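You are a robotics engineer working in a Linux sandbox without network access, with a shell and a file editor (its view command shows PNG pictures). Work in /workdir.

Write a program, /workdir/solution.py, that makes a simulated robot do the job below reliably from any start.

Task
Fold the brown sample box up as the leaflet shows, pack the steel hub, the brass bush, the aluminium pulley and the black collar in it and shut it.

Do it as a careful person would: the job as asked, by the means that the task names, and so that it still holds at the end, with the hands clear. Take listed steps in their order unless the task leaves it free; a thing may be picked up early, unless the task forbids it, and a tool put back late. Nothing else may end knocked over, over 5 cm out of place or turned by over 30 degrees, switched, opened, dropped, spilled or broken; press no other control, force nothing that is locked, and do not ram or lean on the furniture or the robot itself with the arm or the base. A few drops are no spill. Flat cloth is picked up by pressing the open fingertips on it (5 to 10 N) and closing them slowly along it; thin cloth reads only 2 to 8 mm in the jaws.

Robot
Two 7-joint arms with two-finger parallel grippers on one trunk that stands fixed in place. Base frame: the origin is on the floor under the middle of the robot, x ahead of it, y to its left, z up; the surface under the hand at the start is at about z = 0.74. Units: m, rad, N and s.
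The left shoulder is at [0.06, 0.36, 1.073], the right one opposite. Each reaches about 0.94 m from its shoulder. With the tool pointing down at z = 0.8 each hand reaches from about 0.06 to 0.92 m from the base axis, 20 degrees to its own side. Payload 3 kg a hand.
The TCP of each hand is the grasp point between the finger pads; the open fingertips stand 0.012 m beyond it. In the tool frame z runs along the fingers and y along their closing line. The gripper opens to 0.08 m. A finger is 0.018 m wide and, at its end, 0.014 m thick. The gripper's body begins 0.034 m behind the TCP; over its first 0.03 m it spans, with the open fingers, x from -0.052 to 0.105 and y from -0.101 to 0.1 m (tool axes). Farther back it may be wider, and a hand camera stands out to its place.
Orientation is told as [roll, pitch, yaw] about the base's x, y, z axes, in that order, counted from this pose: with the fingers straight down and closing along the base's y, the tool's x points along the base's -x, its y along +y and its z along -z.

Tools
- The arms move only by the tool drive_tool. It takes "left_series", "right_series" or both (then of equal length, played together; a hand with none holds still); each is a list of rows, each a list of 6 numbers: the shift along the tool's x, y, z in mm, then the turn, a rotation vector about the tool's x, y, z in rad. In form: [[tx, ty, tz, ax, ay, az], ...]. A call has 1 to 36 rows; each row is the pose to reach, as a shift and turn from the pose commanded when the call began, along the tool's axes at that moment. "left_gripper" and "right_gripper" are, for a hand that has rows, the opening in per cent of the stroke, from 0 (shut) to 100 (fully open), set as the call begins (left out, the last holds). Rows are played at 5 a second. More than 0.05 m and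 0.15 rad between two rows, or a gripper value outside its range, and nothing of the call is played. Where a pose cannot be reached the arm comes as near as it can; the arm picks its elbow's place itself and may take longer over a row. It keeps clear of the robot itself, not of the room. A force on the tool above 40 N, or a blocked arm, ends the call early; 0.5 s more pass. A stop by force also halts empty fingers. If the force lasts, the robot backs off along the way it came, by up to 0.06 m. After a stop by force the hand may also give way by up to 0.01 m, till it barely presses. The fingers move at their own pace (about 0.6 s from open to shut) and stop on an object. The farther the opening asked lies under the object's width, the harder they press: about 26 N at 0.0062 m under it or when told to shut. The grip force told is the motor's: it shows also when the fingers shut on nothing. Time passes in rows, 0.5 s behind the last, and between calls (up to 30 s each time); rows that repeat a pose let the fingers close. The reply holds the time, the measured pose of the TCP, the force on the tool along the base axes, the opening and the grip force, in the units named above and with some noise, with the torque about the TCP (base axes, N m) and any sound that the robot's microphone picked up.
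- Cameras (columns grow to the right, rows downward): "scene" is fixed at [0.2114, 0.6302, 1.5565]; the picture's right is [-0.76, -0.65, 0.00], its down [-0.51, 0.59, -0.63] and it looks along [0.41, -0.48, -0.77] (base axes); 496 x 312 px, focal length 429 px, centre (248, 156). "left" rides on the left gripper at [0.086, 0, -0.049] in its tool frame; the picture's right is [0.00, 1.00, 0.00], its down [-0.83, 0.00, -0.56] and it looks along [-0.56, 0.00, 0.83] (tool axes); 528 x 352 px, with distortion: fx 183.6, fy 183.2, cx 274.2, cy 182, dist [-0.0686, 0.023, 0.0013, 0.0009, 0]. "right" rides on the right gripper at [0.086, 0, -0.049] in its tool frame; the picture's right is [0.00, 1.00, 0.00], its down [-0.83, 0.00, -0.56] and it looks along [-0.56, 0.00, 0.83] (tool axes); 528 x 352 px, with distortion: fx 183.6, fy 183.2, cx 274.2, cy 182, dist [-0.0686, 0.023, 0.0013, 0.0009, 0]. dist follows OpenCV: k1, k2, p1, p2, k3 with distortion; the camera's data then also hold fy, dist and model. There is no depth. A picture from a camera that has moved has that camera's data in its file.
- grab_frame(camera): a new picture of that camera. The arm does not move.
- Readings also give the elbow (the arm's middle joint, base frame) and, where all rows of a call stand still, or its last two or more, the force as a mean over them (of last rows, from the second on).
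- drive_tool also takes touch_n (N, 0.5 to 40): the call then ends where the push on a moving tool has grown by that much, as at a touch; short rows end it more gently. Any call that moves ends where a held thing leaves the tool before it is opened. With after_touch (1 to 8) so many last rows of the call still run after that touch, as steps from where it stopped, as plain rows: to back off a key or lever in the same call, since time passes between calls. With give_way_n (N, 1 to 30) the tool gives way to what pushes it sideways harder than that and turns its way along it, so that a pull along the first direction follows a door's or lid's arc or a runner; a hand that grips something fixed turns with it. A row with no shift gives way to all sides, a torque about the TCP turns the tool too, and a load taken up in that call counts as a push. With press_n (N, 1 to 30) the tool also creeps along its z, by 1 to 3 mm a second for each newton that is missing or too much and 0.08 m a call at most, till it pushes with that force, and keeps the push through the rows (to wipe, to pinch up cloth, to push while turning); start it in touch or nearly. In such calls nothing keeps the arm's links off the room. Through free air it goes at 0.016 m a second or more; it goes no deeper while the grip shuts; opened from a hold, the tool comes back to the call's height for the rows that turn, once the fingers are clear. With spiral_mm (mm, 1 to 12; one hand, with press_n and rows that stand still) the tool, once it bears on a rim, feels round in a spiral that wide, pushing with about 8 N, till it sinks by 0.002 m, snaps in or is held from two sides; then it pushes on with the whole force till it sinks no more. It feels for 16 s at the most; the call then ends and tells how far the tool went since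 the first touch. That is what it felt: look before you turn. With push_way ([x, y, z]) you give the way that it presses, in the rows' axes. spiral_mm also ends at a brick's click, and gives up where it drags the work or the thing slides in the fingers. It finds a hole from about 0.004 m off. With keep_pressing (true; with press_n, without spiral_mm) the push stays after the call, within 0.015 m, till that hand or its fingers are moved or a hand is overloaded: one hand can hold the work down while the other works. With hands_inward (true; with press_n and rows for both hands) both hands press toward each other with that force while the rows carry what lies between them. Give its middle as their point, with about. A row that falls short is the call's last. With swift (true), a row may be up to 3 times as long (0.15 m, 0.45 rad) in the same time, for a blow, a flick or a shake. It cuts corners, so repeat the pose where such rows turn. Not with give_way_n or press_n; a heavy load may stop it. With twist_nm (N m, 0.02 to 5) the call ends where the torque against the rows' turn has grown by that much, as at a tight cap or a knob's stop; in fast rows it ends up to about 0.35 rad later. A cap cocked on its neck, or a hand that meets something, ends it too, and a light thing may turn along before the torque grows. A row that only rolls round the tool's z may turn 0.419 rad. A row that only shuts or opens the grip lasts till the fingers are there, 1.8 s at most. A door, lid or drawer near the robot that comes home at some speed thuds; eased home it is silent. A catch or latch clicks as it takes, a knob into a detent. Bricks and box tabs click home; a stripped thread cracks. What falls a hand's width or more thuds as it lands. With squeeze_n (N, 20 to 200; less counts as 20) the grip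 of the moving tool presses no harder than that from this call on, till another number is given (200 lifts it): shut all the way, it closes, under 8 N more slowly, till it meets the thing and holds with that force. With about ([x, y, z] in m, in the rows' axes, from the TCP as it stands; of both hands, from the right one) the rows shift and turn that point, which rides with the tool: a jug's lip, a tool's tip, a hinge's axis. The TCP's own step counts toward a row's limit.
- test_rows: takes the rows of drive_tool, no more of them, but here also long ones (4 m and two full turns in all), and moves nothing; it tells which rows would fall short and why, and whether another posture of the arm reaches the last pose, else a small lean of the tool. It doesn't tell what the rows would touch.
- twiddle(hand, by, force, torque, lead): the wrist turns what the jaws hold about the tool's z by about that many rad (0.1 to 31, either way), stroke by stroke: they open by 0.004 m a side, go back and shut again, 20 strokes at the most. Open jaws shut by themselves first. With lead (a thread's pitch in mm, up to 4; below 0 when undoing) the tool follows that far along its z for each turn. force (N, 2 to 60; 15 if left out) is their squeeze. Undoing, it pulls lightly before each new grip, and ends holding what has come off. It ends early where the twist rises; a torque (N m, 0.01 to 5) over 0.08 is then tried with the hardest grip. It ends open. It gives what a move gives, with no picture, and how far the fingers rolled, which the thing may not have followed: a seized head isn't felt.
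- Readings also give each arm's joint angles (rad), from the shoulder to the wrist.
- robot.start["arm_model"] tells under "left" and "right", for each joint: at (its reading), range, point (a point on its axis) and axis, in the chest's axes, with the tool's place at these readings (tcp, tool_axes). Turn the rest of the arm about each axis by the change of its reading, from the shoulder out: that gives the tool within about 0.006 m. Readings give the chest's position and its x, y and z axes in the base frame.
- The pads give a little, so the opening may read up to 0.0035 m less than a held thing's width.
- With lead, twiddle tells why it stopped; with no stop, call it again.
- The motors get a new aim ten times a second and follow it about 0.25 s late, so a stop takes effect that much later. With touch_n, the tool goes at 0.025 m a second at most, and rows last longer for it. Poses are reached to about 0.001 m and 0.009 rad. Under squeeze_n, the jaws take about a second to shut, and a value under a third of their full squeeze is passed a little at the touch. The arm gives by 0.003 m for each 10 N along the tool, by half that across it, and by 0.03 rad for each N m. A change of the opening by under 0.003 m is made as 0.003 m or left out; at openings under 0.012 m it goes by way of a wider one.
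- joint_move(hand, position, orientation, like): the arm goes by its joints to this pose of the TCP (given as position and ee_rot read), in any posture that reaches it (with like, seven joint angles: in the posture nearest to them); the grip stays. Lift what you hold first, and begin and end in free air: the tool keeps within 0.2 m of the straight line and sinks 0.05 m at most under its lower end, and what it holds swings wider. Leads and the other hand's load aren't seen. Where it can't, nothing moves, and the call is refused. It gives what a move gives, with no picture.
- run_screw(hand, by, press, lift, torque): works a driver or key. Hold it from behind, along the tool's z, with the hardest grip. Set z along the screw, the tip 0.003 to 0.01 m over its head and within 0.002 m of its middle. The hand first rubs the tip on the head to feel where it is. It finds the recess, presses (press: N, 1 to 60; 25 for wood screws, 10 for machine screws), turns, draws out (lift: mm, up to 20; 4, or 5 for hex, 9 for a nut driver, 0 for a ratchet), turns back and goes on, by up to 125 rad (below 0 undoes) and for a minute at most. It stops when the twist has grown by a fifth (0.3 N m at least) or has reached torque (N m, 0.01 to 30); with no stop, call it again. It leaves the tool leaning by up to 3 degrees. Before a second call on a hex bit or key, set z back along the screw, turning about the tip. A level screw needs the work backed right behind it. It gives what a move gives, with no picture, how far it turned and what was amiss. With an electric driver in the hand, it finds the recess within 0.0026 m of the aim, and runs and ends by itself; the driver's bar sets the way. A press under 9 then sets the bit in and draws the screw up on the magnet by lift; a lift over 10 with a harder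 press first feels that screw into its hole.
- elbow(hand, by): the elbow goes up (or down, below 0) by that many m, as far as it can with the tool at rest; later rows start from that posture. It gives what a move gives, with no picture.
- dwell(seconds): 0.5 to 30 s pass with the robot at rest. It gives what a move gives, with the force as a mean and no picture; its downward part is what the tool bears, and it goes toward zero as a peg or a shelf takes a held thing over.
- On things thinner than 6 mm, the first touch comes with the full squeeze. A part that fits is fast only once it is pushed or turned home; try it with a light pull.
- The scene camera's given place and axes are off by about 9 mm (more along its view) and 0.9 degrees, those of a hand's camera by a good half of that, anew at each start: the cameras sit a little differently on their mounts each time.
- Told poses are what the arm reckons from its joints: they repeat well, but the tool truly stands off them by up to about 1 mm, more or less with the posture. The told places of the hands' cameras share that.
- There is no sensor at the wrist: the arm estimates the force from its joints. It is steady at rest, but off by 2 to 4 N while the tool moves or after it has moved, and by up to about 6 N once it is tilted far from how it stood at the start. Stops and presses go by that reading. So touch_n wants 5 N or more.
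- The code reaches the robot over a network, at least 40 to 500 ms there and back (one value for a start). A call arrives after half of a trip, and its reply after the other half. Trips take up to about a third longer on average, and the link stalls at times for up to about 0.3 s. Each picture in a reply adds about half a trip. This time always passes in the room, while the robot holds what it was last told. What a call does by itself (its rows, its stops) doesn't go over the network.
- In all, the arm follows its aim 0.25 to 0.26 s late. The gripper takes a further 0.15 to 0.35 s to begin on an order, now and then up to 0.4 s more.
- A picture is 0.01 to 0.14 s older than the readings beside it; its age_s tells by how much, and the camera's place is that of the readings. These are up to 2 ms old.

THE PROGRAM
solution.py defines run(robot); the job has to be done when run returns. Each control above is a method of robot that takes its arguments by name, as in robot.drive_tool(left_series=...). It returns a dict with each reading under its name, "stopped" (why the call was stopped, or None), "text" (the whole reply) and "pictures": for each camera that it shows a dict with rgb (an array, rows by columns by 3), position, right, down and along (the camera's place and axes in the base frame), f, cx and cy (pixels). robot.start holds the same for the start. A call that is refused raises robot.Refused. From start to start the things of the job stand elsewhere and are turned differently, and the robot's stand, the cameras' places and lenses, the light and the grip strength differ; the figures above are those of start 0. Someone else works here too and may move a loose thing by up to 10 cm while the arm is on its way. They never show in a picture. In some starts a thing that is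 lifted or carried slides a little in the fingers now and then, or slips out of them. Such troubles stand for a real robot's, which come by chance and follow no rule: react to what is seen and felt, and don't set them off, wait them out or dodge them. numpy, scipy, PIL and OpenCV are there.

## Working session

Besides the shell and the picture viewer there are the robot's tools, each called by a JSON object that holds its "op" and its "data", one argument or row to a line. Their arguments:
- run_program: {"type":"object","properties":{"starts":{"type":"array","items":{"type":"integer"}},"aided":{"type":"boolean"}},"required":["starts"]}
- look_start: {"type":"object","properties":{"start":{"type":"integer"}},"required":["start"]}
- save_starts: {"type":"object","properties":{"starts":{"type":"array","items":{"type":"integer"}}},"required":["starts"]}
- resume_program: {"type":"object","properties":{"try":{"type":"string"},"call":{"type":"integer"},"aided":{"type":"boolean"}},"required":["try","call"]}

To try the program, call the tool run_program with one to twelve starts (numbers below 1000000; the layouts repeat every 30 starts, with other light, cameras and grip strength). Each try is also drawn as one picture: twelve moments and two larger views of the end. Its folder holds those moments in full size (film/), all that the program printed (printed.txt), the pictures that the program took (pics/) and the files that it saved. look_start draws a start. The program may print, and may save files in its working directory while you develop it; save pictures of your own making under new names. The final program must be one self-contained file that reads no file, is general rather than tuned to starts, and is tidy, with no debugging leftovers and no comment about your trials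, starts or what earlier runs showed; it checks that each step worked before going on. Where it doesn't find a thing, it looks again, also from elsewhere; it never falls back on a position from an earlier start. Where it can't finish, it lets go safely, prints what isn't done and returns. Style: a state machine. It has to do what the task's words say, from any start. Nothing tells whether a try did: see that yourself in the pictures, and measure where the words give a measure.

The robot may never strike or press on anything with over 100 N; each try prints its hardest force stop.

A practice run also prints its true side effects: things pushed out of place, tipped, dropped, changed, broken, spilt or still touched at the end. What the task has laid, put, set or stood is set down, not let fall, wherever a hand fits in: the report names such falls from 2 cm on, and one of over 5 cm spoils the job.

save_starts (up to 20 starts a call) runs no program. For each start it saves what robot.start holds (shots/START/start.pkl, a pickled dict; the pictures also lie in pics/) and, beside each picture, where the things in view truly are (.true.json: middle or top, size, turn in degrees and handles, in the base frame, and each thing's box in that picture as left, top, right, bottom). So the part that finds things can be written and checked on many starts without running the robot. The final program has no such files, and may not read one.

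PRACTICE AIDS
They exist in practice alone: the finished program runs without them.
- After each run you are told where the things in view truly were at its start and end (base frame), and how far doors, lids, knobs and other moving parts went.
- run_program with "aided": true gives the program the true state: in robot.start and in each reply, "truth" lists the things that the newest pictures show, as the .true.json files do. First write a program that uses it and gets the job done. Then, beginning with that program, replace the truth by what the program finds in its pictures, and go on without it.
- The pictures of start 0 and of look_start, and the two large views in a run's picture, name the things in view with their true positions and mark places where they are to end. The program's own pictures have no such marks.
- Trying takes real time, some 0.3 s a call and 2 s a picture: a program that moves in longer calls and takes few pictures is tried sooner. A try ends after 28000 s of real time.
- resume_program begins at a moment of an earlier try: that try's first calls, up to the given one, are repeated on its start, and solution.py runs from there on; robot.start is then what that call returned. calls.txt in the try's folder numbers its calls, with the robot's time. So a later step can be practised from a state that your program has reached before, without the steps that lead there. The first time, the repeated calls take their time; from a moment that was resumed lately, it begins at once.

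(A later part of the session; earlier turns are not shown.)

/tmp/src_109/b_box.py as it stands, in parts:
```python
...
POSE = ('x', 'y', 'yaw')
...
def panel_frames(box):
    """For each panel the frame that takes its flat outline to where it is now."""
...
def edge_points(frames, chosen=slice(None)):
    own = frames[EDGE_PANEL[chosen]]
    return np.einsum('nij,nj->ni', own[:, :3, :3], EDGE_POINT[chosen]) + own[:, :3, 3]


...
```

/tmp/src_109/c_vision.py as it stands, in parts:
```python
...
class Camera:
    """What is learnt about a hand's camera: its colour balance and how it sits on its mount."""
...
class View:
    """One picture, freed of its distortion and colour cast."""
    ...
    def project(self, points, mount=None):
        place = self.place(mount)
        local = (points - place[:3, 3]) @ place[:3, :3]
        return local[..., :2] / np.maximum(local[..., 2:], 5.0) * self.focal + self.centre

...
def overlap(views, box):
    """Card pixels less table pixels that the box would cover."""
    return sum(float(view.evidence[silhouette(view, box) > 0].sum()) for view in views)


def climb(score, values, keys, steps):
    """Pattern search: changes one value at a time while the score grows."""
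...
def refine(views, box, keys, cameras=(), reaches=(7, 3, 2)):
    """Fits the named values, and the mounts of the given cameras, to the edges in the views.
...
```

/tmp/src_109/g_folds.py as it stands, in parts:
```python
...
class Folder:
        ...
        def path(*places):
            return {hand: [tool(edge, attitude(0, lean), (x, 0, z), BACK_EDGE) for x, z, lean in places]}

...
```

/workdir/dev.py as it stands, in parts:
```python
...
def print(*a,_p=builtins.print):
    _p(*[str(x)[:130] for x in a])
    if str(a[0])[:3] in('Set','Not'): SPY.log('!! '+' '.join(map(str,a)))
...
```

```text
Setback while laying the blank ready: the left hand could not get to its place
Setback while laying the blank ready: the left hand could not get to its place
Setback while laying the blank ready: the left hand could not get to its place
Setback while laying the blank ready: the left hand could not get to its place
Not done: laying the blank ready, folding the sides up, turning the ears in, folding the front wall up, locking the inner wall, folding the 
[181] end  clicks0 [264.4  75.5  10. ] [272.7 151.3  10. ] [202.8 -85.1  10. ] [234.3 -12.6   8. ]

start 58: the program ran to its end; ended at 1781 s after 681 calls; force stops 0; side effects: none; picture: runs/110_start58/film.png
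truly, at the start (base frame, m): brown sample box middle [0.593, 0.115, 0.741], turned -2.0 degrees; steel hub middle [0.613, -0.122, 0.75], turned -104.0 degrees; brown sample box inside top [0.593, 0.117, 0.743], turned -2.0 degrees; brass bush middle [0.52, -0.247, 0.75], turned -130.0 degrees; aluminium pulley middle [0.437, -0.173, 0.75], turned -59.0 degrees; black collar middle [0.441, -0.29, 0.748], turned 149.0 degrees; brown sample box left side middle [0.482, 0.12, 0.741], turned to 0.0 degrees (shut 90.0, open 0.0); brown sample box back wall middle [0.597, 0.216, 0.741], turned to -0.0 degrees (shut 90.0, open 0.0); brown sample box left back ear middle [0.487, 0.22, 0.741], turned to 0.0 degrees (shut 90.0, open 0.0); brown sample box front wall middle [0.589, 0.015, 0.741], turned to -0.0 degrees (shut 90.0, open 0.0); brown sample box left front ear middle [0.478, 0.018, 0.741], turned to -0.0 degrees (shut 90.0, open 0.0); brown sample box wall top middle [0.587, -0.013, 0.741], turned to -0.0 degrees (shut 90.0, open 0.0); brown sample box right side middle [0.704, 0.11, 0.741], turned to 0.0 degrees (shut 90.0, open 0.0); brown sample box right back ear middle [0.708, 0.211, 0.741], turned to 0.0 degrees (shut 90.0, open 0.0); brown sample box inner wall middle [0.586, -0.04, 0.741], turned to 0.0 degrees (shut 90.0, open 0.0); brown sample box lid middle [0.601, 0.311, 0.741], turned to 0.0 degrees (shut 90.0, open 0.0)
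truly, at the end (base frame, m): brown sample box right lid wing middle [0.511, -0.157, 0.77], turned to 92.3 degrees (shut 90.0, open 0.0); brown sample box left lid wing middle [0.364, -0.086, 0.77], turned to 92.1 degrees (shut 90.0, open 0.0); brown sample box right side middle [0.514, -0.163, 0.766], turned to 89.3 degrees (shut 90.0, open 0.0); brown sample box left side middle [0.358, -0.087, 0.766], turned to 89.3 degrees (shut 90.0, open 0.0); brown sample box lid middle [0.439, -0.119, 0.789], turned to 93.2 degrees (shut 90.0, open 0.0); brown sample box back wall middle [0.47, -0.055, 0.766], turned to 87.4 degrees (shut 90.0, open 0.0); brown sample box wall top middle [0.404, -0.191, 0.79], turned to 79.7 degrees (shut 90.0, open 0.0); brown sample box inner wall middle [0.405, -0.188, 0.767], turned to 99.3 degrees (shut 90.0, open 0.0); brown sample box front wall middle [0.402, -0.194, 0.766], turned to 89.5 degrees (shut 90.0, open 0.0); leaflet middle [0.836, 0.197, 0.873], turned -90.0 degrees
truly, parts that move: brown sample box left side turns from 90 (shut) to 0 (open) degrees: 0 at the start, 0 to 144.1 on the way, 89.3 at the end; brown sample box back wall turns from 90 (shut) to 0 (open) degrees: -0 at the start, -1 to 90.5 on the way, 87.4 at the end; brown sample box left back ear turns from 90 (shut) to 0 (open) degrees: 0 at the start, -18.1 to 139.8 on the way, 89.4 at the end; brown sample box front wall turns from 90 (shut) to 0 (open) degrees: -0 at the start, -0.6 to 92.4 on the way, 89.5 at the end; brown sample box left front ear turns from 90 (shut) to 0 (open) degrees: -0 at the start, -17.7 to 141.2 on the way, 89.6 at the end; brown sample box wall top turns from 90 (shut) to 0 (open) degrees: -0 at the start, -0.2 to 79.9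 on the way, 79.7 at the end; brown sample box right side turns from 90 (shut) to 0 (open) degrees: 0 at the start, 0 to 141.6 on the way, 89.3 at the end; brown sample box right back ear turns from 90 (shut) to 0 (open) degrees: 0 at the start, -11.7 to 141.8 on the way, 89.4 at the end
The box is folded, packed and shut.
[681] end Ls89 Rs89 Lf90 Rf90 Lb89 Rb89 F90 Top80 In99 B87 Lid93 Lw92 Rw92 Fl86 clicks2 [ 34.8 -30.7  13. ] [-40.4  26.4  13. ] [-

start 59: the program ran to its end; ended at 1653 s after 691 calls; force stops 0; side effects: none; picture: runs/110_start59/film.png
truly, at the start (base frame, m): brown sample box middle [0.675, 0.225, 0.741], turned -5.0 degrees; steel hub middle [0.561, -0.284, 0.75], turned 75.0 degrees; brown sample box inside top [0.675, 0.226, 0.743], turned -5.0 degrees; brass bush middle [0.559, -0.042, 0.75], turned 81.0 degrees; aluminium pulley middle [0.814, -0.089, 0.75], turned 106.0 degrees; black collar middle [0.724, -0.12, 0.748], turned 174.0 degrees; brown sample box left side middle [0.565, 0.234, 0.741], turned to 0.0 degrees (shut 90.0, open 0.0); brown sample box back wall middle [0.684, 0.325, 0.741], turned to -0.0 degrees (shut 90.0, open 0.0); brown sample box left back ear middle [0.574, 0.334, 0.741], turned to 0.0 degrees (shut 90.0, open 0.0); brown sample box front wall middle [0.666, 0.124, 0.741], turned to -0.0 degrees (shut 90.0, open 0.0); brown sample box left front ear middle [0.556, 0.132, 0.741], turned to -0.0 degrees (shut 90.0, open 0.0); brown sample box wall top middle [0.664, 0.097, 0.741], turned to -0.0 degrees (shut 90.0, open 0.0); brown sample box right side middle [0.785, 0.215, 0.741], turned to 0.0 degrees (shut 90.0, open 0.0); brown sample box right back ear middle [0.794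, 0.315, 0.741], turned to 0.0 degrees (shut 90.0, open 0.0); brown sample box lid middle [0.692, 0.42, 0.741], turned to 0.0 degrees (shut 90.0, open 0.0); brown sample box inner wall middle [0.662, 0.07, 0.741], turned to 0.0 degrees (shut 90.0, open 0.0)
truly, at the end (base frame, m): brown sample box left lid wing middle [0.524, -0.098, 0.771], turned to 90.6 degrees (shut 90.0, open 0.0); brown sample box right lid wing middle [0.668, -0.174, 0.771], turned to 94.1 degrees (shut 90.0, open 0.0); brown sample box left side middle [0.518, -0.098, 0.766], turned to 89.2 degrees (shut 90.0, open 0.0); brown sample box right side middle [0.672, -0.179, 0.766], turned to 89.2 degrees (shut 90.0, open 0.0); brown sample box lid middle [0.598, -0.134, 0.789], turned to 90.8 degrees (shut 90.0, open 0.0); brown sample box back wall middle [0.631, -0.071, 0.766], turned to 89.6 degrees (shut 90.0, open 0.0); brown sample box wall top middle [0.561, -0.204, 0.79], turned to 79.1 degrees (shut 90.0, open 0.0); brown sample box inner wall middle [0.563, -0.2, 0.767], turned to 99.9 degrees (shut 90.0, open 0.0); brown sample box front wall middle [0.559, -0.206, 0.766], turned to 89.5 degrees (shut 90.0, open 0.0); leaflet middle [1.009, 0.167, 0.873], turned -101.0 degrees
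truly, parts that move: brown sample box left side turns from 90 (shut) to 0 (open) degrees: 0 at the start, 0 to 143.3 on the way, 89.2 at the end; brown sample box back wall turns from 90 (shut) to 0 (open) degrees: -0 at the start, -1 to 90.5 on the way, 89.6 at the end; brown sample box left back ear turns from 90 (shut) to 0 (open) degrees: 0 at the start, -16 to 142.6 on the way, 89.5 at the end; brown sample box front wall turns from 90 (shut) to 0 (open) degrees: -0 at the start, -0.3 to 92 on the way, 89.5 at the end; brown sample box left front ear turns from 90 (shut) to 0 (open) degrees: -0 at the start, -15 to 141.6 on the way, 89.6 at the end; brown sample box wall top turns from 90 (shut) to 0 (open) degrees: -0 at the start, -0.2 to 79.5 on the way, 79.1 at the end; brown sample box right side turns from 90 (shut) to 0 (open) degrees: 0 at the start, 0 to 142 on the way, 89.2 at the end; brown sample box right back ear turns from 90 (shut) to 0 (open) degrees: 0 at the start, -12.4 to 142.1 on the way, 89.5 at the end
The box is folded, packed and shut.
[691] end Ls89 Rs89 Lf90 Rf90 Lb90 Rb90 F90 Top79 In100 B90 Lid91 Lw91 Rw94 Fl89 clicks2 [ 36.3 -28.7  13. ] [-38.4  29.1  13. ] [
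```

```bash
cd /workdir
cat tr.sh; grep -n "STOP\|== " runs/110_start33/trace.txt | cut -c1-200 | tail -12; L=$(grep -n "99 N" runs/110_start33/trace.txt | head -1 | cut -d: -f1); sed -n "$((L-22)),$((L+30))p" runs/110_start33/trace.txt | cut -c1-230
```

```text
#!/bin/bash
# ./tr.sh RUN [from-pattern] [n]
f=$(ls -d /workdir/runs/$1*/ | head -1)trace.txt
awk -v p="${2:-.}" '$0~p && !d {d=1} d' $f | grep -v -E "hold_down:[0-9]+/(press|fly)|views_from|untwist|withdraw|raise_elbow" | sed -E 's/^([0-9]+) t[0-9]+ ([a-z_]+:[0-9]+\/)?/\1 /; s/ e[lr]-?[0-9]+j[-0-9.,]+//g; s/ +\| +$//; s/\(the readings.*//' | cut -c1-${4:-170} | head -n ${3:-60}
220:# [235] == fold_front Ls76 Rs79 Lf86 Rf84 Lb84 Rb84
253:# [271] == lock_front Ls83 Rs85 Lf86 Rf84 Lb84 Rb83 F30 Top26
271:289 t782 lock_front:1699/roll_front:1179 R(-0.7,-68.0,21.4)F(0,2,2)w22 | Lf90 Rf90 F89 In102  STOP stopped in row 4 (right hand): the held thing left the tool; the commanded pose is now the measur
300:# [318] == fold_wings Ls89 Rs89 Lf90 Rf90 Lb84 Rb83 F90 Top80 In99
382:# [404] == fold_flap Ls89 Rs89 Lf90 Rf90 Lb84 Rb83 F90 Top80 In99 Lw92 Rw96
430:# [455] == fold_back Ls89 Rs89 Lf90 Rf90 Lb83 Rb83 F90 Top80 In99 Lw92 Rw96 Fl56
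457:# [483] == pack Ls89 Rs89 Lf90 Rf90 Lb85 Rb85 F90 Top79 In100 B44 Lw92 Rw95 Fl56
551:557 t1484 pack_part:1591/put:1511 R(33.5,27.5,8.6)F(1,1,2)w39 |   STOP stopped in row 19 (right hand): the force on the tool changed by as much as was asked; the commanded pose now 
565:# [568] == shut Ls89 Rs89 Lf90 Rf90 Lb85 Rb85 F90 Top79 In100 B42 Lw92 Rw95 Fl56
577:581 t1543 shut:1753/shut_lid:1274 L(0.0,84.9,149.6)F(1,2,1)w60 | Top85 In94 B93 Lid11  STOP stopped in row 10 (right hand): the force on the tool passed its limit at 99 N (the readings are from af
579:582 t1544 run:1343/withdraw:1362 L(-0.1,85.6,149.3)F(1,2,0)w68 |   STOP stopped in row 1 (right hand): the force on the tool passed its limit at 40 N (the readings are from after the
584:# [586] == shut Ls89 Rs89 Lf90 Rf90 Lb85 Rb85 F89 Top85 In94 B45 Lw92 Rw95 Fl56
561 t1492 look:1417/rise:738 R(31.4,29.2,178.2)F(1,2,0)w46 |  
562 t1496 views_from:1379/fly:693 R(135.8,40.8,190.3)F(-1,0,1)w80 |  
564 t1500 views_from:1379/fly:693 L(-142.7,41.2,190.3)F(1,1,-2)w80 | B44 
# [565] look err(-1.0,0.3,-0.1) fit0.62 B44-1
566 t1504 stand_aside:1391/fly:693 L(-198.7,331.2,450.1)F(2,-1,-0)w80 | B42 
567 t1508 views_from:1379/fly:693 R(-2.5,19.6,129.7)F(1,1,1)w80 |  
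# [568] part in box aluminium pulley [-0.4 -0.1]
# [568] part in box brass bush [ 0.  -0.1]
# [568] part in box steel hub [-0.4  0.6]
# [568] part in box black collar [-1.6  0. ]
# [568] == shut Ls89 Rs89 Lf90 Rf90 Lb85 Rb85 F90 Top79 In100 B42 Lw92 Rw95 Fl56
569 t1510 look:1417/rise:738 R(-2.3,19.8,178.9)F(-0,2,-1)w80 |  
570 t1514 views_from:1379/fly:693 R(138.1,39.3,190.3)F(1,1,1)w80 |  
572 t1517 views_from:1379/fly:693 L(-140.9,40.0,190.5)F(0,1,-0)w80 | B44 
# [573] look err(-1.3,0.0,-0.1) fit0.63 B44-3 Lid-0+3
574 t1520 shut_lid:1269/fly:693 L(1.1,290.8,200.5)F(1,1,-0)w60 | B42 
575 t1524 shut_lid:1270/fly:693 L(0.3,345.7,69.1)F(2,2,0)w60 R(-2.4,-65.9,82.9)F(1,1,2)w56 |  
576 t1526 shut_lid:1271/press:743 R(-2.1,-65.4,59.5)F(-1,1,1)w56 |  
577 t1530 shut_lid:1271/press:745 R(-2.2,-65.6,54.7)F(-0,2,5)w56 |  
578 t1531 shut_lid:1271/press:751 R(-2.2,-65.4,54.4)F(-1,1,18)w56 |  
579 t1532 shut_lid:1272/fly:693 L(-0.2,259.1,62.5)F(2,-1,-1)w60 | B44 
580 t1540 shut:1753/shut_lid:1274 L(-0.2,120.1,151.6)F(2,1,-0)w60 | B86 Lid5 
581 t1543 shut:1753/shut_lid:1274 L(0.0,84.9,149.6)F(1,2,1)w60 | Top85 In94 B93 Lid11  STOP stopped in row 10 (right hand): the force on the tool passed its limit at 99 N (the readings are from after th
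!! Setback while shutting the lid: stopped in row 10 (right hand): the force on the tool passed its limit at 99 N (the readings are from after the stop); the commanded pose is now the measured one
582 t1544 run:1343/withdraw:1362 L(-0.1,85.6,149.3)F(1,2,0)w68 |   STOP stopped in row 1 (right hand): the force on the tool passed its limit at 40 N (the readings are from after the
583 t1547 run:1343/withdraw:1363 L(0.0,130.4,203.6)F(3,1,-0)w68 | B65 Lid2 
584 t1549 run:1343/withdraw:1362 R(-3.3,-65.6,54.5)F(1,2,2)w64 |  
585 t1551 run:1343/withdraw:1363 R(-3.8,-87.9,121.0)F(-1,2,-0)w64 |  
586 t1553 run:1343/withdraw:1364 L(-32.2,192.9,263.4)F(1,1,0)w68 R(28.5,-151.0,180.7)F(1,2,-1)w64 | B45 Lid0 
# [586] == shut Ls89 Rs89 Lf90 Rf90 Lb85 Rb85 F89 Top85 In94 B45 Lw92 Rw95 Fl56
587 t1554 look:1417/rise:738 R(29.1,-150.6,183.2)F(1,1,-2)w64 |  
588 t1558 views_from:1379/fly:693 R(137.1,37.4,195.5)F(-2,3,-1)w80 | B43 
589 t1560 views_from:1379/fly:693 R(139.0,40.3,190.1)F(-0,3,-0)w80 |  
591 t1562 views_from:1379/fly:693 L(-141.5,40.4,190.3)F(-0,1,-2)w80 | B45 
# [592] look err(-1.1,0.1,0.1) fit0.62 B45-3 Lid0+3
593 t1566 shut_lid:1269/fly:693 L(-1.1,290.8,199.9)F(-0,2,-0)w60 | B43 
594 t1570 shut_lid:1270/fly:693 L(-1.9,345.6,69.7)F(2,2,1)w60 el71j-0.4,0.5 R(-1.3,-64.5,82.9)F(2,2,1)w56 |  
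595 t1572 shut_lid:1271/press:743 R(-0.6,-64.7,59.5)F(-0,0,2)w56 |  
596 t1575 shut_lid:1271/press:745 R(-0.9,-64.9,54.4)F(0,1,6)w56 |  
597 t1576 shut_lid:1271/press:751 R(-0.9,-64.6,54.1)F(-1,0,19)w56 |  
598 t1578 shut_lid:1272/fly:693 L(-2.3,258.4,62.0)F(1,2,1)w60 el78j-0.3,0.6 | B45 
599 t1586 shut:1753/shut_lid:1274 L(-2.2,120.3,151.1)F(1,2,-1)w60 | B86 Lid5 
600 t1590 shut:1753/shut_lid:1274 L(-0.6,47.2,126.0)F(1,3,3)w60 | B90 Lid31 
601 t1595 shut:1753/shut_lid:1276 R(0.1,-139.9,72.5)F(1,2,-1)w56 |  
602 t1596 shut:1753/shut_lid:1277 R(0.1,-137.1,107.1)F(1,3,-2)w0 | Lb90 Rb90 
603 t1602 shut:1753/shut_lid:1278 L(0.8,50.1,73.0)F(-4,-0,28)w56 | Lid50 
604 t1604 shut_lid:1280/strain:759 L(0.0,55.9,58.4)F(-1,1,3)w60 | Lid58 
605 t1606 shut_lid:1280/strain:759 L(-1.4,56.3,57.6)F(1,1,3)w60 |  
606 t1608 shut:1753/shut_lid:1281 R(-0.8,-83.8,122.5)F(-0,-0,1)w0 |  
607 t1610 shut:1753/shut_lid:1282 R(-1.0,-77.6,109.2)F(-0,0,1)w0 | Lid59 Fl58 
608 t1614 shut_lid:1284/strain:759 L(-1.4,55.8,56.5)F(-1,2,1)w60 R(-1.1,-72.8,97.5)F(0,-1,2)w0 | B89 Lid64 Fl76 
609 t1614 shut_lid:1284/strain:759 L(-1.5,55.7,56.5)F(-1,2,0)w60 R(-1.1,-72.8,97.5)F(-0,-0,2)w0 |  
610 t1617 shut_lid:1284/strain:759 L(-1.2,55.7,56.0)F(-1,3,-2)w60 R(-1.1,-69.5,89.8)F(1,-2,2)w0 | B88 Lid67 Fl90 
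```

```bash
cd /workdir && cat src/f_plan.py
```

```text
# ---------------------------------------------------------------- where to work

class Stage:
    """A way for the box to lie while it is worked on. All points are in the box frame."""

    def __init__(self, yaw, centre, zone, on_table, in_air, wrists):
        self.yaw = yaw                           # at which the arms are least in each other's way
        self.centre = np.array(centre, float)    # the point that should lie midway between the arms
        self.zone = np.array(zone, float)        # no part may lie within these
        self.on_table = np.array(on_table)       # these need table under them
        self.in_air = np.array(in_air)           # these, with their heights, must keep clear of the leaflet
        self.wrists = wrists                     # these must be within reach

    def slack(self, bench, poses):
        """The least of all margins for each of these poses (x, y, yaw) of the box."""
        def placed(points):
            return poses[:, None, :2] + np.array(points) @ np.stack([unit(yaws).T, unit(yaws + 90).T], axis=1)

        yaws = poses[:, 2]
        centres = placed([self.centre])[:, 0].T
        margins = [bench.margin(placed(self.on_table)), bench.room(placed(self.in_air[:, :2]), self.in_air[:, 2])]
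        margins += [reach_margin(hand, placed(points)) + 15 for hand, points in self.wrists.items()]
        margins += [38 - 0.1 * np.abs(centres[1] - 45) - 1.5 * np.abs(yaws - self.yaw - bearing(centres) + 5)]
        return np.column_stack(margins).min(axis=1)


TRAY_ZONE = [(165, 60), (135, -135), (60, -205), (-60, -205), (-135, -135), (-165, 60), (-122, 250), (-66, 307),
             (66, 307), (122, 250)]
LID_ZONE = [(95, -95), (-95, -95), (-155, 170), (-155, 250), (-60, 335), (60, 335), (155, 250), (155, 170)]
CARD_RIM = [(135, 0, 20), (135, 110, 20), (122, 180, 20), (122, 248, 20), (66, 307, 20)]

EDGE_STAGE = Stage(                              # the fingers get under the left side and the inner wall
    yaw=-22, centre=(0, 0), zone=TRAY_ZONE,
    on_table=[(-145, 33), (-145, -33), (55, -188), (-55, -188)],
    in_air=CARD_RIM + [(230, 0, 70), (165, 100, 85)],
    wrists={'left': [(-155, 0), (0, 160)], 'right': [(140, 0), (0, -195)]})
TRAY_STAGE = Stage(                              # the right side, the creasing of both sides, the ears
    yaw=-22, centre=(0, 0), zone=TRAY_ZONE,
    on_table=[(-42, -150), (-47, -115), (-80, 5)],
    in_air=CARD_RIM + [(255, 0, 45), (240, 60, 35), (238, 115, 35), (205, 185, 40), (150, 215, 45), (238, -115, 35)],
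    wrists={'left': [(170, 113), (-170, 113), (-160, 0)], 'right': [(160, 0), (170, -113), (0, -150)]})
WING_STAGE = Stage(
    yaw=-39, centre=(0, 196), zone=LID_ZONE,
    on_table=[(0, -10), (-135, 174), (-135, 240)],
    in_air=CARD_RIM + [(245, 207, 45), (205, 260, 45), (170, 307, 46)],
    wrists={'left': [(-150, 207), (0, 260)], 'right': [(150, 207), (0, -120)]})
LID_STAGE = Stage(                               # the flap, the back wall, packing and shutting
    yaw=-25, centre=(0, 196), zone=LID_ZONE,
    on_table=[(-70, -65), (70, -65), (-33, 315)],
    in_air=CARD_RIM + [(100, 350, 46), (100, 385, 45), (50, 430, 45), (0, 460, 45)],
    wrists={'left': [(-120, 40), (0, 470), (0, 60)], 'right': [(120, 40), (0, -139), (0, 160)]})


def plan(bench, *stages):
    """The best pose of the box for each of the stages; one for all, if that leaves margins enough."""
    poses = np.mgrid[300:700:8, -340:200:8, -66:1:3].reshape(3, -1).T.astype(float)
    slacks = np.array([stage.slack(bench, poses) for stage in stages])
    if slacks.min(axis=0).max() > 18:
        slacks[:] = slacks.min(axis=0)
    return {stage: poses[slack.argmax()] for stage, slack in zip(stages, slacks)}


MIDDLE = np.array([0.0, 62.0])                   # of the flat blank

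# Where two fingertips can press on the card to drag it: (point, bearing of the line between them,
# creases that must be flat).
DRAG_SPOTS = [
    ((0, 287), 0, ('back', 'lid', 'flap')),
    ((104, 147), 90, ('right side', 'right wing')),
    ((-104, 147), 90, ('left side', 'left wing')),
    ((0, -100), 0, ('left side', 'right side', 'front')),
    ((0, 205), 0, ('back', 'lid')),
]


def footprint(box):
    """Points of the box's rims as seen from above, in the box frame."""
    return edge_points(panel_frames({**box, 'x': 0, 'y': 0, 'yaw': 0}), slice(None, None, 3))[:, :2]


def route(box, goal, bench):
    """Frames that lead the box to a pose in small steps, giving way to what stands on the table."""
    outline = footprint(box)
    turn = (goal[2] - box['yaw'] + 270) % 360 - 270
    start, end = carry(box_frame(box), MIDDLE), carry(flat(*goal), MIDDLE)
    count = 1 + int(max(abs(turn) / 6, np.linalg.norm(end - start) / 25))
    frames = [box_frame(box)]
    for share in np.arange(1, count) / count:
        pose = flat(*(start + share * (end - start)), box['yaw'] + share * turn) @ flat(*-MIDDLE)
        while bench.room(carry(pose, outline)).min() < 25 and bench.margin(carry(pose, MIDDLE)) > 90:
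            pose = flat(-4, 0) @ pose
        frames.append(pose)
    return frames + [flat(*goal)]


def choose_drag(box, frames, bench):
    """The hold that takes the box farthest along a route: (hand, point, azimuth in the box frame, frames)."""
    best, best_count = None, 1
    for hand in HANDS:
        for point, line, creases in DRAG_SPOTS:
            if max(abs(box[name]) for name in creases) > 8:
                continue
            for azimuth in (line + 90, line - 90):
                count = 0
                for pose in frames:
                    place = pose @ flat(*point, azimuth)
                    if (bench.margin(carry(place, [(0, 47), (0, -47)])).min() < 20
                            or bench.room(carry(place, HAND_OUTLINE), 46).min() < 15
                            or reach_margin(hand, place[:2, 3]) < 15
                            or turn_margin(hand, bearing(place[:, 0])) < 35
                            or apart(frames[0], pose)[1] > 65):
                        break
                    count += 1
                if count > best_count:
                    best, best_count = (hand, point, azimuth, frames[:count]), count
    if best is None:
        raise Setback('there is no hold on the box to drag it by')
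    return best


def parking_place(bench, busy, others, start):
    """A free place for a part; `busy` maps the distance from where the box will be worked on."""
    margins = [bench.margins - 35, bench.rooms - 70, busy - 32, reach_margin('right', GRID)]
    margins += [(np.linalg.norm(GRID - other, axis=-1) - 62) for other in others]
    slack = np.min(margins, axis=0)
    far_side = np.maximum(GRID[..., 1], 0)
    score = np.minimum(slack, 14) - 0.01 * np.linalg.norm(GRID - start, axis=-1) - 0.03 * far_side
    return GRID[np.unravel_index(score.argmax(), score.shape)]


def place_inside(radius, others):
    """A place on the box's floor with room for a part and for the fingers at its sides."""
    places = lattice(48, 1.5)
    x, y = places.T
    gaps = [64 - radius - np.abs(x), y + 60 - radius, 33 - y]
    for other_radius, other in others:
        gaps.append(np.linalg.norm(places - other, axis=1) - radius - other_radius)
        gaps += [np.linalg.norm(places + (side * (radius + 10), 0) - other, axis=1) - 10 - other_radius
                 for side in (-1, 1)]
    off_corner = np.hypot(np.abs(x) - 36, np.abs(y + 1.5) - 28.5)
    return places[(np.minimum(np.min(gaps, axis=0), 4) - 0.02 * off_corner).argmax()]


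def grasp_lean(place):
    """How far the right wrist has to lean back toward its shoulder to reach a place."""
    distance = np.linalg.norm(place - SHOULDER['right'])
    return min(0.28 * (distance - 765), 33) if distance > 785 else 0.0


def grasp_attitude(place, lean, others, box, bench):
    """The attitude in which the right hand has most room to take or leave a part."""
    rims = edge_points(panel_frames(box))
    walls = rims[rims[:, 2] > 30, :2]

    def room(azimuth):
        hand = flat(*place, azimuth)
        body, fingers = carry(hand, HAND_OUTLINE), carry(hand, [(0, y) for y in (-47, -32, 32, 47)])
        gaps = [bench.room(body).min(), turn_margin('right', azimuth) - 35]
        gaps += [np.linalg.norm(fingers - other, axis=1).min() - 34 for other in others]
        gaps.append(np.linalg.norm(fingers[:, None] - rims[:, :2], axis=-1).min() + 5)
        if len(walls):
            gaps.append(np.linalg.norm(body[:, None] - walls, axis=-1).min() - 25)
        return min(*gaps, 20) - 0.02 * abs(azimuth - 240)

    outward = 360 + bearing(place - SHOULDER['right'])
    azimuth = max(outward + np.arange(-20, 21, 10) if lean else range(120, 420, 10), key=room)
    return attitude(azimuth, *-lean * unit(azimuth))


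def round_part(base, rotation, place):
    """For each height of the fingers' lowest edge, the pose with the jaws round an upright part."""
    return lambda height: tool(base, rotation, (*place, height + np.abs(rotation[2]) @ CAMERA_EDGE), (0, 0, 0))
```

```bash
cd /workdir && grep -n "^#\|^!!" runs/110_start57/trace.txt | grep -v "part \|spots" | cut -c1-170 | tail -22; L=$(grep -n "could not get" runs/110_start57/trace.txt | head -1 | cut -d: -f1); sed -n "$((L-16)),$((L+3))p" runs/110_start57/trace.txt | cut -c1-330
```

```text
19:# [28] look err(0.1,0.4,-0.2) fit0.90 
21:# [31] look err(0.1,0.4,-0.2) fit0.90 
52:!! Setback while laying the blank ready: stopped in row 2 (right hand): the held thing left the tool; the commanded pose is now the measured one
56:# [56] == lay_blank  [[444, -44, -33], [444, -44, -33], [428, -124, -42], [412, -132, -24]]
58:# [59] look err(0.2,0.3,-0.2) fit0.90 
60:# [62] look err(0.2,0.3,-0.2) fit0.90 
76:# [76] look err(0.1,0.4,-0.2) fit0.89 
137:# [122] look err(-0.0,0.4,-0.2) fit0.90 
151:# [136] look err(-0.0,0.1,0.5) fit0.96 
153:# [139] look err(-0.1,0.6,0.2) fit0.91 
160:!! Setback while laying the blank ready: the left hand could not get to its place
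162:# [148] == lay_blank  [[444, -44, -33], [444, -44, -33], [428, -124, -42], [412, -132, -24]]
164:# [151] look err(-0.1,0.4,0.5) fit0.95 
170:!! Setback while laying the blank ready: the left hand could not get to its place
172:# [159] == lay_blank  [[444, -44, -33], [444, -44, -33], [428, -124, -42], [412, -132, -24]]
174:# [162] look err(-0.1,0.3,0.5) fit0.95 
180:!! Setback while laying the blank ready: the left hand could not get to its place
182:# [170] == lay_blank  [[444, -44, -33], [444, -44, -33], [428, -124, -42], [412, -132, -24]]
184:# [173] look err(-0.1,0.3,0.5) fit0.96 
190:!! Setback while laying the blank ready: the left hand could not get to its place
192:!! Not done: laying the blank ready, folding the sides up, turning the ears in, folding the front wall up, locking the inner wall, folding the wings, folding the flap
193:# [181] end  clicks0 [264.4  75.5  10. ] [272.7 151.3  10. ] [202.8 -85.1  10. ] [234.3 -12.6   8. ]
128 t224 lay:1623/drag:1603 L(0.8,286.5,3.1)F(-6,5,16)w80 |  
129 t232 lay:1623/drag:1603 L(2.6,285.9,3.3)F(-7,5,16)w80 |  
130 t240 lay:1623/drag:1603 L(5.2,285.3,3.2)F(-6,4,12)w80 |  
131 t246 lay:1623/drag:1603 L(8.4,285.1,3.2)F(-6,2,13)w80 |  
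132 t249 drag:1604/rise:738 L(7.4,283.3,48.4)F(-1,-1,-2)w80 |  
133 t250 views_from_above:1383/rise:738 L(7.3,283.3,148.3)F(1,-1,-1)w80 |  
134 t255 views_from_above:1384/fly:693 L(-189.1,236.4,449.8)F(-2,0,-1)w80 R(54.8,-153.1,449.7)F(1,1,0)w80 |  
# [136] look err(-0.0,0.1,0.5) fit0.96 
137 t260 views_from:1379/fly:693 L(-0.4,259.9,170.0)F(-1,-1,-2)w80 R(1.0,-119.6,170.1)F(1,1,1)w80 |  
# [139] look err(-0.1,0.6,0.2) fit0.91 
140 t266 views_from_above:1384/fly:693 L(-189.1,236.5,449.8)F(1,0,-3)w80 R(54.7,-153.3,449.6)F(0,1,0)w80 |  
141 t267 untwist:721/<lambda>:1825 |  [ 0.2 -0.6  0.1  2.3  0.   1.4  0.2] [ 0.2 -0.6  0.2  2.3  0.1  1.4  0.3]
144 t270 views_from:1379/fly:693 L(11.7,-18.6,237.7)F(-0,1,-1)w80 |  e arm can: row 11 (row 11: the arm would meet the other arm; short by 0.032 m and 0.0 rad) [ 0.4  0.2  0.5  2.1 -0.1  0.9  0.9] [ 0.2 -0.6  0.2  2.3  0.1  1.4  0.3]
145 t271 views_from:1379/fly:693 L(11.7,-18.7,237.8)F(-1,1,-1)w80 |  the arm can: row 1 (row 1: the arm would meet the other arm; short by 0.033 m and 0.0 rad) [ 0.4  0.2  0.5  2.1 -0.1  0.9  0.9] [ 0.2 -0.6  0.2  2.3  0.1  1.4  0.3]
146 t272 views_from:1379/fly:693 L(11.7,-18.6,237.8)F(-1,1,-1)w80 |  the arm can: row 1 (row 1: the arm would meet the other arm; short by 0.032 m and 0.0 rad) [ 0.4  0.2  0.5  2.1 -0.1  0.9  0.9] [ 0.2 -0.6  0.2  2.3  0.1  1.4  0.3]
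147 t273 views_from:1379/fly:693 L(11.7,-18.6,237.8)F(-1,1,-1)w80 |  the arm can: row 1 (row 1: the arm would meet the other arm; short by 0.033 m and 0.0 rad) [ 0.4  0.2  0.5  2.1 -0.1  0.9  0.9] [ 0.2 -0.6  0.2  2.3  0.1  1.4  0.3]
!! Setback while laying the blank ready: the left hand could not get to its place
148 t274 run:1343/withdraw:1364 L(-25.1,40.5,297.7)F(0,0,-2)w80 R(91.8,-213.9,509.6)F(0,1,1)w80 |  
# [148] == lay_blank  [[444, -44, -33], [444, -44, -33], [428, -124, -42], [412, -132, -24]]
149 t277 views_from_above:1384/fly:693 L(-189.5,236.9,449.2)F(-0,-1,-2)w80 R(54.7,-154.0,450.2)F(0,-0,0)w80 |  
```

```bash
cd /workdir && L=$(grep -n "limit at 40" runs/110_start56/trace.txt | head -1 | cut -d: -f1); sed -n "$((L-9)),$((L+2))p" runs/110_start56/trace.txt | cut -c1-200; echo; L=$(grep -n "could not get" runs/110_start51/trace.txt | head -1 | cut -d: -f1); sed -n "$((L-9)),$((L+1))p" runs/110_start51/trace.txt | cut -c1-300; echo; grep -n "== \|^!!" runs/110_start39/trace.txt | cut -c1-150; sed -n 90,140p dev.py
```

```text
159 t325 feel_edge:988/fly:693 L(-152.4,-0.5,30.2)F(1,1,-0)w32 |  
160 t327 lift_edge:1008/feel_edge:989 L(-152.8,-0.4,3.4)F(0,-1,0)w32 |  
161 t330 lift_edge:1008/feel_edge:991 L(-152.5,-0.6,0.6)F(-1,-2,6)w33 |  
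162 t331 feel_edge:994/slide:986 L(-152.8,0.0,1.4)F(-0,-0,1)w32 |  
163 t334 feel_edge:997/slide:986 L(-146.9,0.2,1.5)F(-0,0,1)w32 |  
164 t336 feel_edge:997/slide:986 L(-145.1,-0.3,1.5)F(-1,1,0)w32 |  
165 t338 feel_edge:997/slide:986 L(-145.1,-0.6,1.5)F(-5,1,1)w32 |  
166 t339 feel_edge:997/slide:986 L(-144.5,-0.7,1.6)F(-6,1,1)w32 |  
167 t341 feel_edge:997/slide:986 L(-144.3,-0.7,1.7)F(-9,-0,2)w32 |  
168 t342 feel_edge:997/slide:986 L(-146.1,-0.9,1.9)F(-0,0,1)w32 |   STOP stopped in row 2 (right hand): the force on the tool passed its limit at 40 N (the readings are from after the
!! Setback while folding the sides up: stopped in row 2 (right hand): the force on the tool passed its limit at 40 N (the readings are from after the stop); the commanded pose is now the measured one
169 t344 run:1343/withdraw:1362 R(40.6,-18.7,5.2)F(-1,1,1)w64 |  

438 t1096 views_from_above:1384/fly:693 L(-222.9,294.1,449.8)F(2,1,-0)w80 R(53.8,-73.4,450.0)F(1,0,1)w80 |  
# [440] look err(-1.7,0.7,0.1) fit0.98 
441 t1102 views_from:1379/fly:693 L(-2.6,260.6,170.0)F(0,1,-1)w80 R(-0.9,-118.6,169.6)F(1,2,1)w80 er-61j0.9,-0.4 | B-1 
# [443] look err(-1.0,1.2,0.0) fit0.85 
444 t1107 fold_panel:1035/fly:693 L(-142.1,208.6,100.0)F(2,0,-1)w80 R(42.3,208.9,102.2)F(2,-1,1)w80 | B-0 
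445 t1108 fold_panel:1035/fly:693 L(-117.0,208.0,72.6)F(1,1,-1)w80 R(42.9,209.2,67.5)F(1,-1,1)w80 |   the arm can: row 2 (row 2: the arm would meet the other arm; short by 0.01 m and 0.0 rad) [ 0.6  0.2 -0.1  2.6  0.   0.4 -0.1] [ 0.9  0.7 -0.3  1.7  0.6  0.9 -2.3]
446 t1109 fold_panel:1035/fly:693 L(-117.1,208.0,72.7)F(1,2,-1)w80 |  the arm can: row 1 (row 1: the arm would meet the other arm; short by 0.011 m and 0.0 rad) [ 0.6  0.2 -0.1  2.6  0.   0.4 -0.1] [ 0.9  0.7 -0.3  1.7  0.6  0.9 -2.3]
447 t1110 fold_panel:1035/fly:693 L(-117.1,208.0,72.7)F(0,1,-1)w80 |  the arm can: row 1 (row 1: the arm would meet the other arm; short by 0.011 m and 0.0 rad) [ 0.6  0.2 -0.1  2.6  0.   0.4 -0.1] [ 0.9  0.7 -0.3  1.7  0.6  0.9 -2.3]
448 t1111 fold_panel:1035/fly:693 L(-117.1,208.0,72.7)F(1,2,-1)w80 |  the arm can: row 1 (row 1: the arm would meet the other arm; short by 0.011 m and 0.0 rad) [ 0.6  0.2 -0.1  2.6  0.   0.4 -0.1] [ 0.9  0.7 -0.3  1.7  0.6  0.9 -2.3]
!! Setback while folding the wings: the left hand could not get to its place
449 t1113 run:1343/withdraw:1362 L(-117.1,208.0,72.7)F(1,2,-1)w80 |  

1:# [0] == survey 
17:# [25] == lay_blank  [[484, 36, -15], [428, -68, -27], [436, -172, -48], [436, -84, -18]]
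52:!! Setback while laying the blank ready: stopped in row 2 (right hand): the held thing left the tool; the commanded pose is now the measured one
56:# [56] == lay_blank  [[484, 36, -15], [428, -68, -27], [436, -172, -48], [436, -84, -18]]
151:# [146] == fold_sides 
255:# [258] == fold_ears Ls85 Rs86 Rf-7 Rb-7
515:# [510] == fold_front Ls80 Rs78 Lf85 Rf82 Lb84 Rb83
562:# [560] == lock_front Ls85 Rs84 Lf85 Rf83 Lb84 Rb83 F30 Top27
650:# [648] == fold_wings Ls89 Rs89 Lf90 Rf90 Lb84 Rb83 F90 Top80 In99
749:# [752] == fold_flap Ls89 Rs89 Lf90 Rf90 Lb84 Rb83 F90 Top80 In100 Lw92 Rw96
801:# [807] == fold_back Ls89 Rs89 Lf90 Rf90 Lb84 Rb83 F90 Top80 In100 Lw92 Rw95 Fl59
828:# [835] == pack Ls89 Rs89 Lf90 Rf90 Lb85 Rb85 F90 Top78 In100 B44 Lw92 Rw95 Fl59
936:# [919] == shut Ls89 Rs89 Lf90 Rf90 Lb85 Rb85 F90 Top78 In100 B42 Lw92 Rw95 Fl59
        n=len(REC); vs=[]; old=self.view
        self.view=lambda h: (vs.append(old(h)),vs[-1])[1]
        try: Job.calibrate(self)
        finally: del self.view; REC.append(dict(kind='calib',n=SPY.n,pics=[v.raw for v in vs],true=dict(SPY.true),prior=dict(self.box),parts=dict(SPY.parts)))
        e=np.linalg.inv(box_frame(SPY.true))@self.base
        say(f"calib err({e[0,3]:.1f},{e[1,3]:.1f},{bearing(e[:,0]):.2f}) {[c.mount for c in self.cameras.values()]}".replace('array',''))
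def wrap(name):
    def f(self):
        st=dict(box=self.box,bench=self.bench and vars(self.bench),places=list(self.places.values()),cams={h:(c.balance,c.mount) for h,c in self.cameras.items()},level=self.folder.level,state=name,true=SPY.true,parts=SPY.parts,aim=self.arms.aim,extra={k:v for k,v in vars(self).items() if k not in('robot','arms','folder','cameras','box','bench','places')})
        pickle.dump(st,open(f'state_{SPY.n}.pkl','wb')); say(f"== {name} {SPY.angles()}"+(f" {np.array(st['places'],int).tolist()}" if name=='lay_blank' else ''))
        if name==STOP: return None
        return getattr(Job,name)(self)
    return f
for k in Job.STEPS: setattr(DevJob,k,wrap(k))
import builtins
def print(*a,_p=builtins.print):
    _p(*[str(x)[:130] for x in a])
    if str(a[0])[:3] in('Set','Not'): SPY.log('!! '+' '.join(map(str,a)))
def run(robot):
    global SPY,JOB,AIDED
    AIDED='truth' in robot.start; SPY=Spy(robot); JOB=DevJob(SPY); state='survey'
    if RESUME:
        st=pickle.load(open(f'/workdir/runs/{RESUME[0]}/state_{RESUME[1]}.pkl','rb')); SPY.n=RESUME[1]; AIDED=True
        JOB.box=st['box']; JOB.bench=Bench.__new__(Bench); vars(JOB.bench).update(st['bench']); JOB.places=dict(zip((EDGE_STAGE,TRAY_STAGE,WING_STAGE,LID_STAGE),st['places'])); vars(JOB).update(st['extra'])
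        for h,(b,m) in st['cams'].items(): JOB.cameras[h].balance=b; JOB.cameras[h].mount=m
        JOB.folder.level=st['level']; state=st['state']; SPY.true=st['true']; SPY.parts=st['parts']; JOB.arms.aim=st['aim']
    if TRIES: Job.TRIES=TRIES
    try: JOB.run(state)
    finally:
        say('end '+SPY.angles()+f" clicks{JOB.arms.clicks} "+' '.join(str(carry(np.linalg.inv(box_frame(SPY.true)),p)) for p in SPY.parts.values())); pickle.dump(REC,open('rec.pkl','wb'))
```

```bash
cd /workdir && sed -n 255,515p runs/110_start39/trace.txt | grep -v "views_from\|spots\|rise:\|untwist\|press:" | sed -E 's/^([0-9]+) t[0-9]+ ([a-z_]+:[0-9]+\/)?/\1 /; s/ e[lr]-?[0-9]+j[-0-9.,]+//g; s/ +\| +$//' | cut -c1-130 | awk '!/drag:1603/ || NR%4==0' | head -90
```

```text
# [258] == fold_ears Ls85 Rs86 Rf-7 Rb-7
# [261] look err(-0.6,-0.1,0.0) fit0.73 Lf-1+1 Rf-7-1
262 fly:693 L(-0.9,160.2,100.4)F(-0,-2,-1)w80 R(116.1,-112.6,88.9)F(1,-2,-0)w0 | B-0 
263 fly:693 L(-0.8,159.5,30.6)F(-1,-0,0)w80
268 fly:693 R(115.6,-112.8,69.3)F(0,-1,-1)w0
269 turn_ears:1093 R(104.4,-112.6,10.0)F(-0,-0,0)w0
270 turn_ears:1094 R(52.6,-47.0,10.3)F(-1,-0,0)w0 | Rs81 Rf141 
271 wait:619
272 turn_ears:1096 R(51.0,-95.7,69.1)F(0,-1,-1)w0 | Rf83 
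273 fly:693 R(-119.0,-112.9,69.4)F(0,-0,-1)w0
274 <lambda>:1825 |  right hand out of reach, approached as far as the arm can: row 1
275 turn_ears:1093 R(-107.2,-111.7,10.0)F(-0,0,-1)w0
276 turn_ears:1094 R(-55.9,-47.0,10.6)F(1,-3,1)w0 | Ls81 Lf145 
277 wait:619
278 turn_ears:1096 R(-54.6,-96.3,68.4)F(0,-1,2)w0 | Lf86 
282 <lambda>:1825 |  right hand out of reach, approached as far as the arm can: row 1
# [287] look err(0.7,0.4,0.4) fit0.62 Lf86-5 Rf83+1
# [290] look err(0.2,0.5,0.4) fit0.58 Lb-1-4 Rb-7-148
# [293] look err(0.2,0.4,-0.2) fit0.64 
# [295] part None None
296 grasp:1493 R(104.5,106.0,59.7)F(1,-0,1)w66
297 grasp:1494 R(104.7,106.1,10.3)F(0,-2,1)w66
298 grasp:1496 R(104.4,106.2,3.8)F(0,-1,1)w66
299 grip:732 R(130.3,113.7,3.7)F(0,-1,2)w2.9g44 | Rs88 Rf83 Rb-48 B1 
300 grip:732 R(130.1,114.3,3.7)F(0,-1,2)w66 | Rs86 Rb-26 B0 
301 grasp:1503 R(129.9,114.0,58.9)F(-1,-0,0)w66
# [303] part None None
# [308] look err(0.8,1.0,0.5) fit0.60 
# [310] part None None
311 grasp:1493 R(111.5,106.1,60.6)F(0,-0,-1)w66
312 grasp:1494 R(111.7,106.0,11.7)F(1,-1,2)w66
313 grasp:1496 R(111.2,106.0,4.2)F(1,-0,2)w66
314 grip:732 R(123.7,102.5,4.3)F(1,-0,2)w2.9g44 | Rs88 Rb-52 B1 
315 grip:732 R(122.7,104.4,4.3)F(1,0,2)w67 | Rs86 Rb-26 B0 
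316 grasp:1503 R(122.4,104.3,60.3)F(0,-1,1)w67
# [318] part None None
# [323] look err(0.6,1.4,-0.1) fit0.57 
# [325] part None None
# [329] look err(0.6,1.5,-0.1) fit0.57 
330 fly:693 L(-0.4,205.8,110.5)F(-1,-0,-1)w80
331 drag:1601 L(-0.8,206.0,55.3)F(-0,-1,2)w80
# [342] look err(-0.4,-0.0,-0.3) fit0.69 
# [345] look err(-0.4,-0.0,-0.3) fit0.70 
# [347] part None None
348 grasp:1493 R(108.5,106.3,60.9)F(-1,-1,1)w66
349 grasp:1494 R(108.3,106.4,11.7)F(0,0,1)w66
350 grasp:1496 R(108.7,106.7,4.6)F(-0,1,2)w66
351 grip:732 R(118.4,99.5,4.6)F(-0,1,2)w2.9g44 | Rs88 Rb-51 B1 
352 grip:732 R(115.1,102.0,4.6)F(-0,1,2)w66 | Rs86 Rb-26 B-0 
353 grasp:1503 R(115.3,101.3,61.1)F(1,-1,-0)w66
# [355] part None None
# [360] look err(0.0,0.3,-0.1) fit0.62 
# [362] part None None
# [366] look err(0.2,0.3,-0.1) fit0.62 
367 fly:693 L(0.0,205.1,110.4)F(-1,-2,-1)w80
368 drag:1601 L(-0.6,205.0,55.5)F(0,-2,-1)w80
# [379] look err(-0.1,0.6,0.0) fit0.70 
# [382] look err(-0.1,0.6,0.0) fit0.70 
# [384] part None None
# [386] part None None
# [391] look err(-0.1,0.7,0.0) fit0.71 
# [393] part None None
# [395] part None None
# [400] look err(-0.1,0.6,0.0) fit0.70 
401 fly:693 L(-1.5,288.0,109.6)F(0,-3,-0)w80
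402 drag:1601 L(-1.2,288.2,55.1)F(-0,-0,1)w80
# [412] look err(-0.5,0.3,0.0) fit0.71 
# [415] look err(-0.6,0.3,0.0) fit0.71 
# [417] part None None
418 grasp:1493 R(111.8,104.1,60.3)F(-0,-1,1)w66
419 grasp:1494 R(111.6,104.5,11.5)F(-1,-2,-0)w66
420 grasp:1496 R(111.4,104.2,3.8)F(-1,-2,0)w66
421 grip:732 R(123.1,104.6,4.0)F(-1,-2,0)w2.9g44 | Rs87 Rb-49 B1 
422 grip:732 R(123.0,104.3,4.2)F(-0,-1,-0)w66 | Rs86 Rb-27 B0 
423 grasp:1503 R(123.4,104.4,60.5)F(1,1,0)w66
# [425] part None None
# [430] look err(0.0,0.0,-0.2) fit0.60 
# [432] part None None
# [436] look err(0.1,0.1,-0.2) fit0.62 
437 fly:693 L(-0.8,206.0,109.7)F(-1,-0,0)w80
438 drag:1601 L(-1.0,205.7,54.5)F(-0,-1,2)w80
# [448] look err(0.4,0.3,0.3) fit0.71 
# [451] look err(0.3,0.3,0.3) fit0.71 
# [453] part None None
# [455] part None None
# [460] look err(0.2,0.2,0.3) fit0.70 
# [462] part None None
463 grasp:1493 R(109.3,105.1,59.5)F(0,-1,2)w66
464 grasp:1494 R(109.9,105.1,10.9)F(1,0,1)w66
465 grasp:1496 R(109.0,104.8,3.8)F(-1,0,1)w66
```

```bash
cd /workdir && cat eye.py; cat > v/ear1.py <<'EOF'
import sys,pickle; sys.path.insert(0,'/workdir')
from eye import *
rec=pickle.load(open('runs/110_start39/rec.pkl','rb'))
r=[r for r in rec if r['kind']=='locate' and r['n']==290][0]
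print({k:round(v,1) for k,v in r['prior'].items()}); print({k:round(v,1) for k,v in r['true'].items()}); print(r['creases'])
cams={}
for h,(b,m) in r['cams'].items(): c=Camera(); c.balance=b; c.mount=m; cams[h]=c
views=[View(cams[h],p) for h,p in r['pics']]
box=r['prior']
def score(trial): return overlap(views, trial) - sum(abs(trial[name] - r['prior'][name]) for name in r['creases'])
box,_=climb(score,box,POSE,(16,8,4,2))
print([(a,round(score({**box,'right back ear':a}))) for a in (-160,-90,-40,-20,-12,-6,0,6,12,30,60,90)])
for reaches in ((7,),(7,3),(7,3,2)):
    b,f=refine(views,box,POSE+r['creases'],reaches=reaches); print({k:round(b[k],1) for k in POSE+r['creases']},f)
ims=[]
for v in views:
    im=np.clip(v.rgb*1.2,0,255).astype(np.uint8).copy(); im=cv2.resize(im,None,fx=1.5,fy=1.5)
    for p in v.project(edge_points(panel_frames(b))): cv2.circle(im,tuple(int(x) for x in np.clip(p*1.5,-9,2000)),1,(255,0,0),-1)
    ims.append(im)
cv2.imwrite('/tmp/ear.png',np.hstack(ims)[...,::-1])
EOF
python3 v/ear1.py; grep -h "look err" runs/110_start*/trace.txt runs/107_start*/trace.txt | grep -oE " (Ls|Rs|Lf|Rf|Lb|Rb|F|Top|In|B|Lid|Lw|Rw|Fl)-?[0-9]+[+-][0-9]{2,}" | sort | uniq -c | sort -k2 | awk '{printf "%s×%s  ",$1,$2}'
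```

```text
import glob
exec(''.join(open(f).read() for f in sorted(glob.glob('/workdir/src/[a-f]_*.py'))))
{'x': np.float64(435.5), 'y': np.float64(-70.0), 'yaw': np.float64(-27.1), 'front': 0.0, 'top': 0.0, 'inner': 0.0, 'back': 0.0, 'lid': 0.0, 'flap': 0.0, 'left side': np.float64(87.0), 'left front ear': 85, 'left back ear': 0.0, 'left wing': 0.0, 'right side': np.float64(87.1), 'right front ear': 85, 'right back ear': 0.0, 'right wing': 0.0}
{'x': np.float64(434.5), 'y': np.float64(-70.0), 'yaw': np.float64(-27.5), 'front': 0.0, 'top': -0.2, 'inner': 0.2, 'back': np.float64(-1.2), 'lid': 0.0, 'flap': 0.0, 'left side': 79.8, 'left front ear': 86.0, 'left back ear': -0.9, 'left wing': 0.1, 'right side': 81.1, 'right front ear': 83.3, 'right back ear': -7.3, 'right wing': 0.1}
('left back ear', 'right back ear')
[(-160, 50959), (-90, 50571), (-40, 51022), (-20, 51430), (-12, 51599), (-6, 51586), (0, 51488), (6, 51379), (12, 51283), (30, 51171), (60, 51136), (90, 51106)]
{'x': np.float64(434.8), 'y': np.float64(-69.8), 'yaw': np.float64(-27.2), 'left back ear': np.float64(-4.7), 'right back ear': np.float64(-137.9)} 0.6133720930232558
{'x': np.float64(434.7), 'y': np.float64(-69.6), 'yaw': np.float64(-27.2), 'left back ear': np.float64(-4.9), 'right back ear': np.float64(-153.6)} 0.5831062670299727
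{'x': np.float64(435.0), 'y': np.float64(-69.7), 'yaw': np.float64(-27.1), 'left back ear': np.float64(-5.1), 'right back ear': np.float64(-155.6)} 0.5808219178082191
1×B87+30  1×B90+11  1×B90+20  1×F-0-13  1×F28-29  1×F29-19  1×F29-23  1×F29-26  1×F29-34  1×F30-14  1×F30-15  2×F30-18  1×F30-19  1×F30-21  1×F30-22  2×F30-23  1×F30-26  1×F30-27  1×F30-34  1×F31-16  1×F31-18  1×F31-21  1×F31-25  1×F32-21  1×F90+10  1×Lid88-11  1×Lid90-12  1×Lid91+17  1×Lid91-14  1×Lid92+13  1×Lid92-10  3×Lid93-11  1×Lid93-12  1×Rb-7-148  1×Rf84+11  
```

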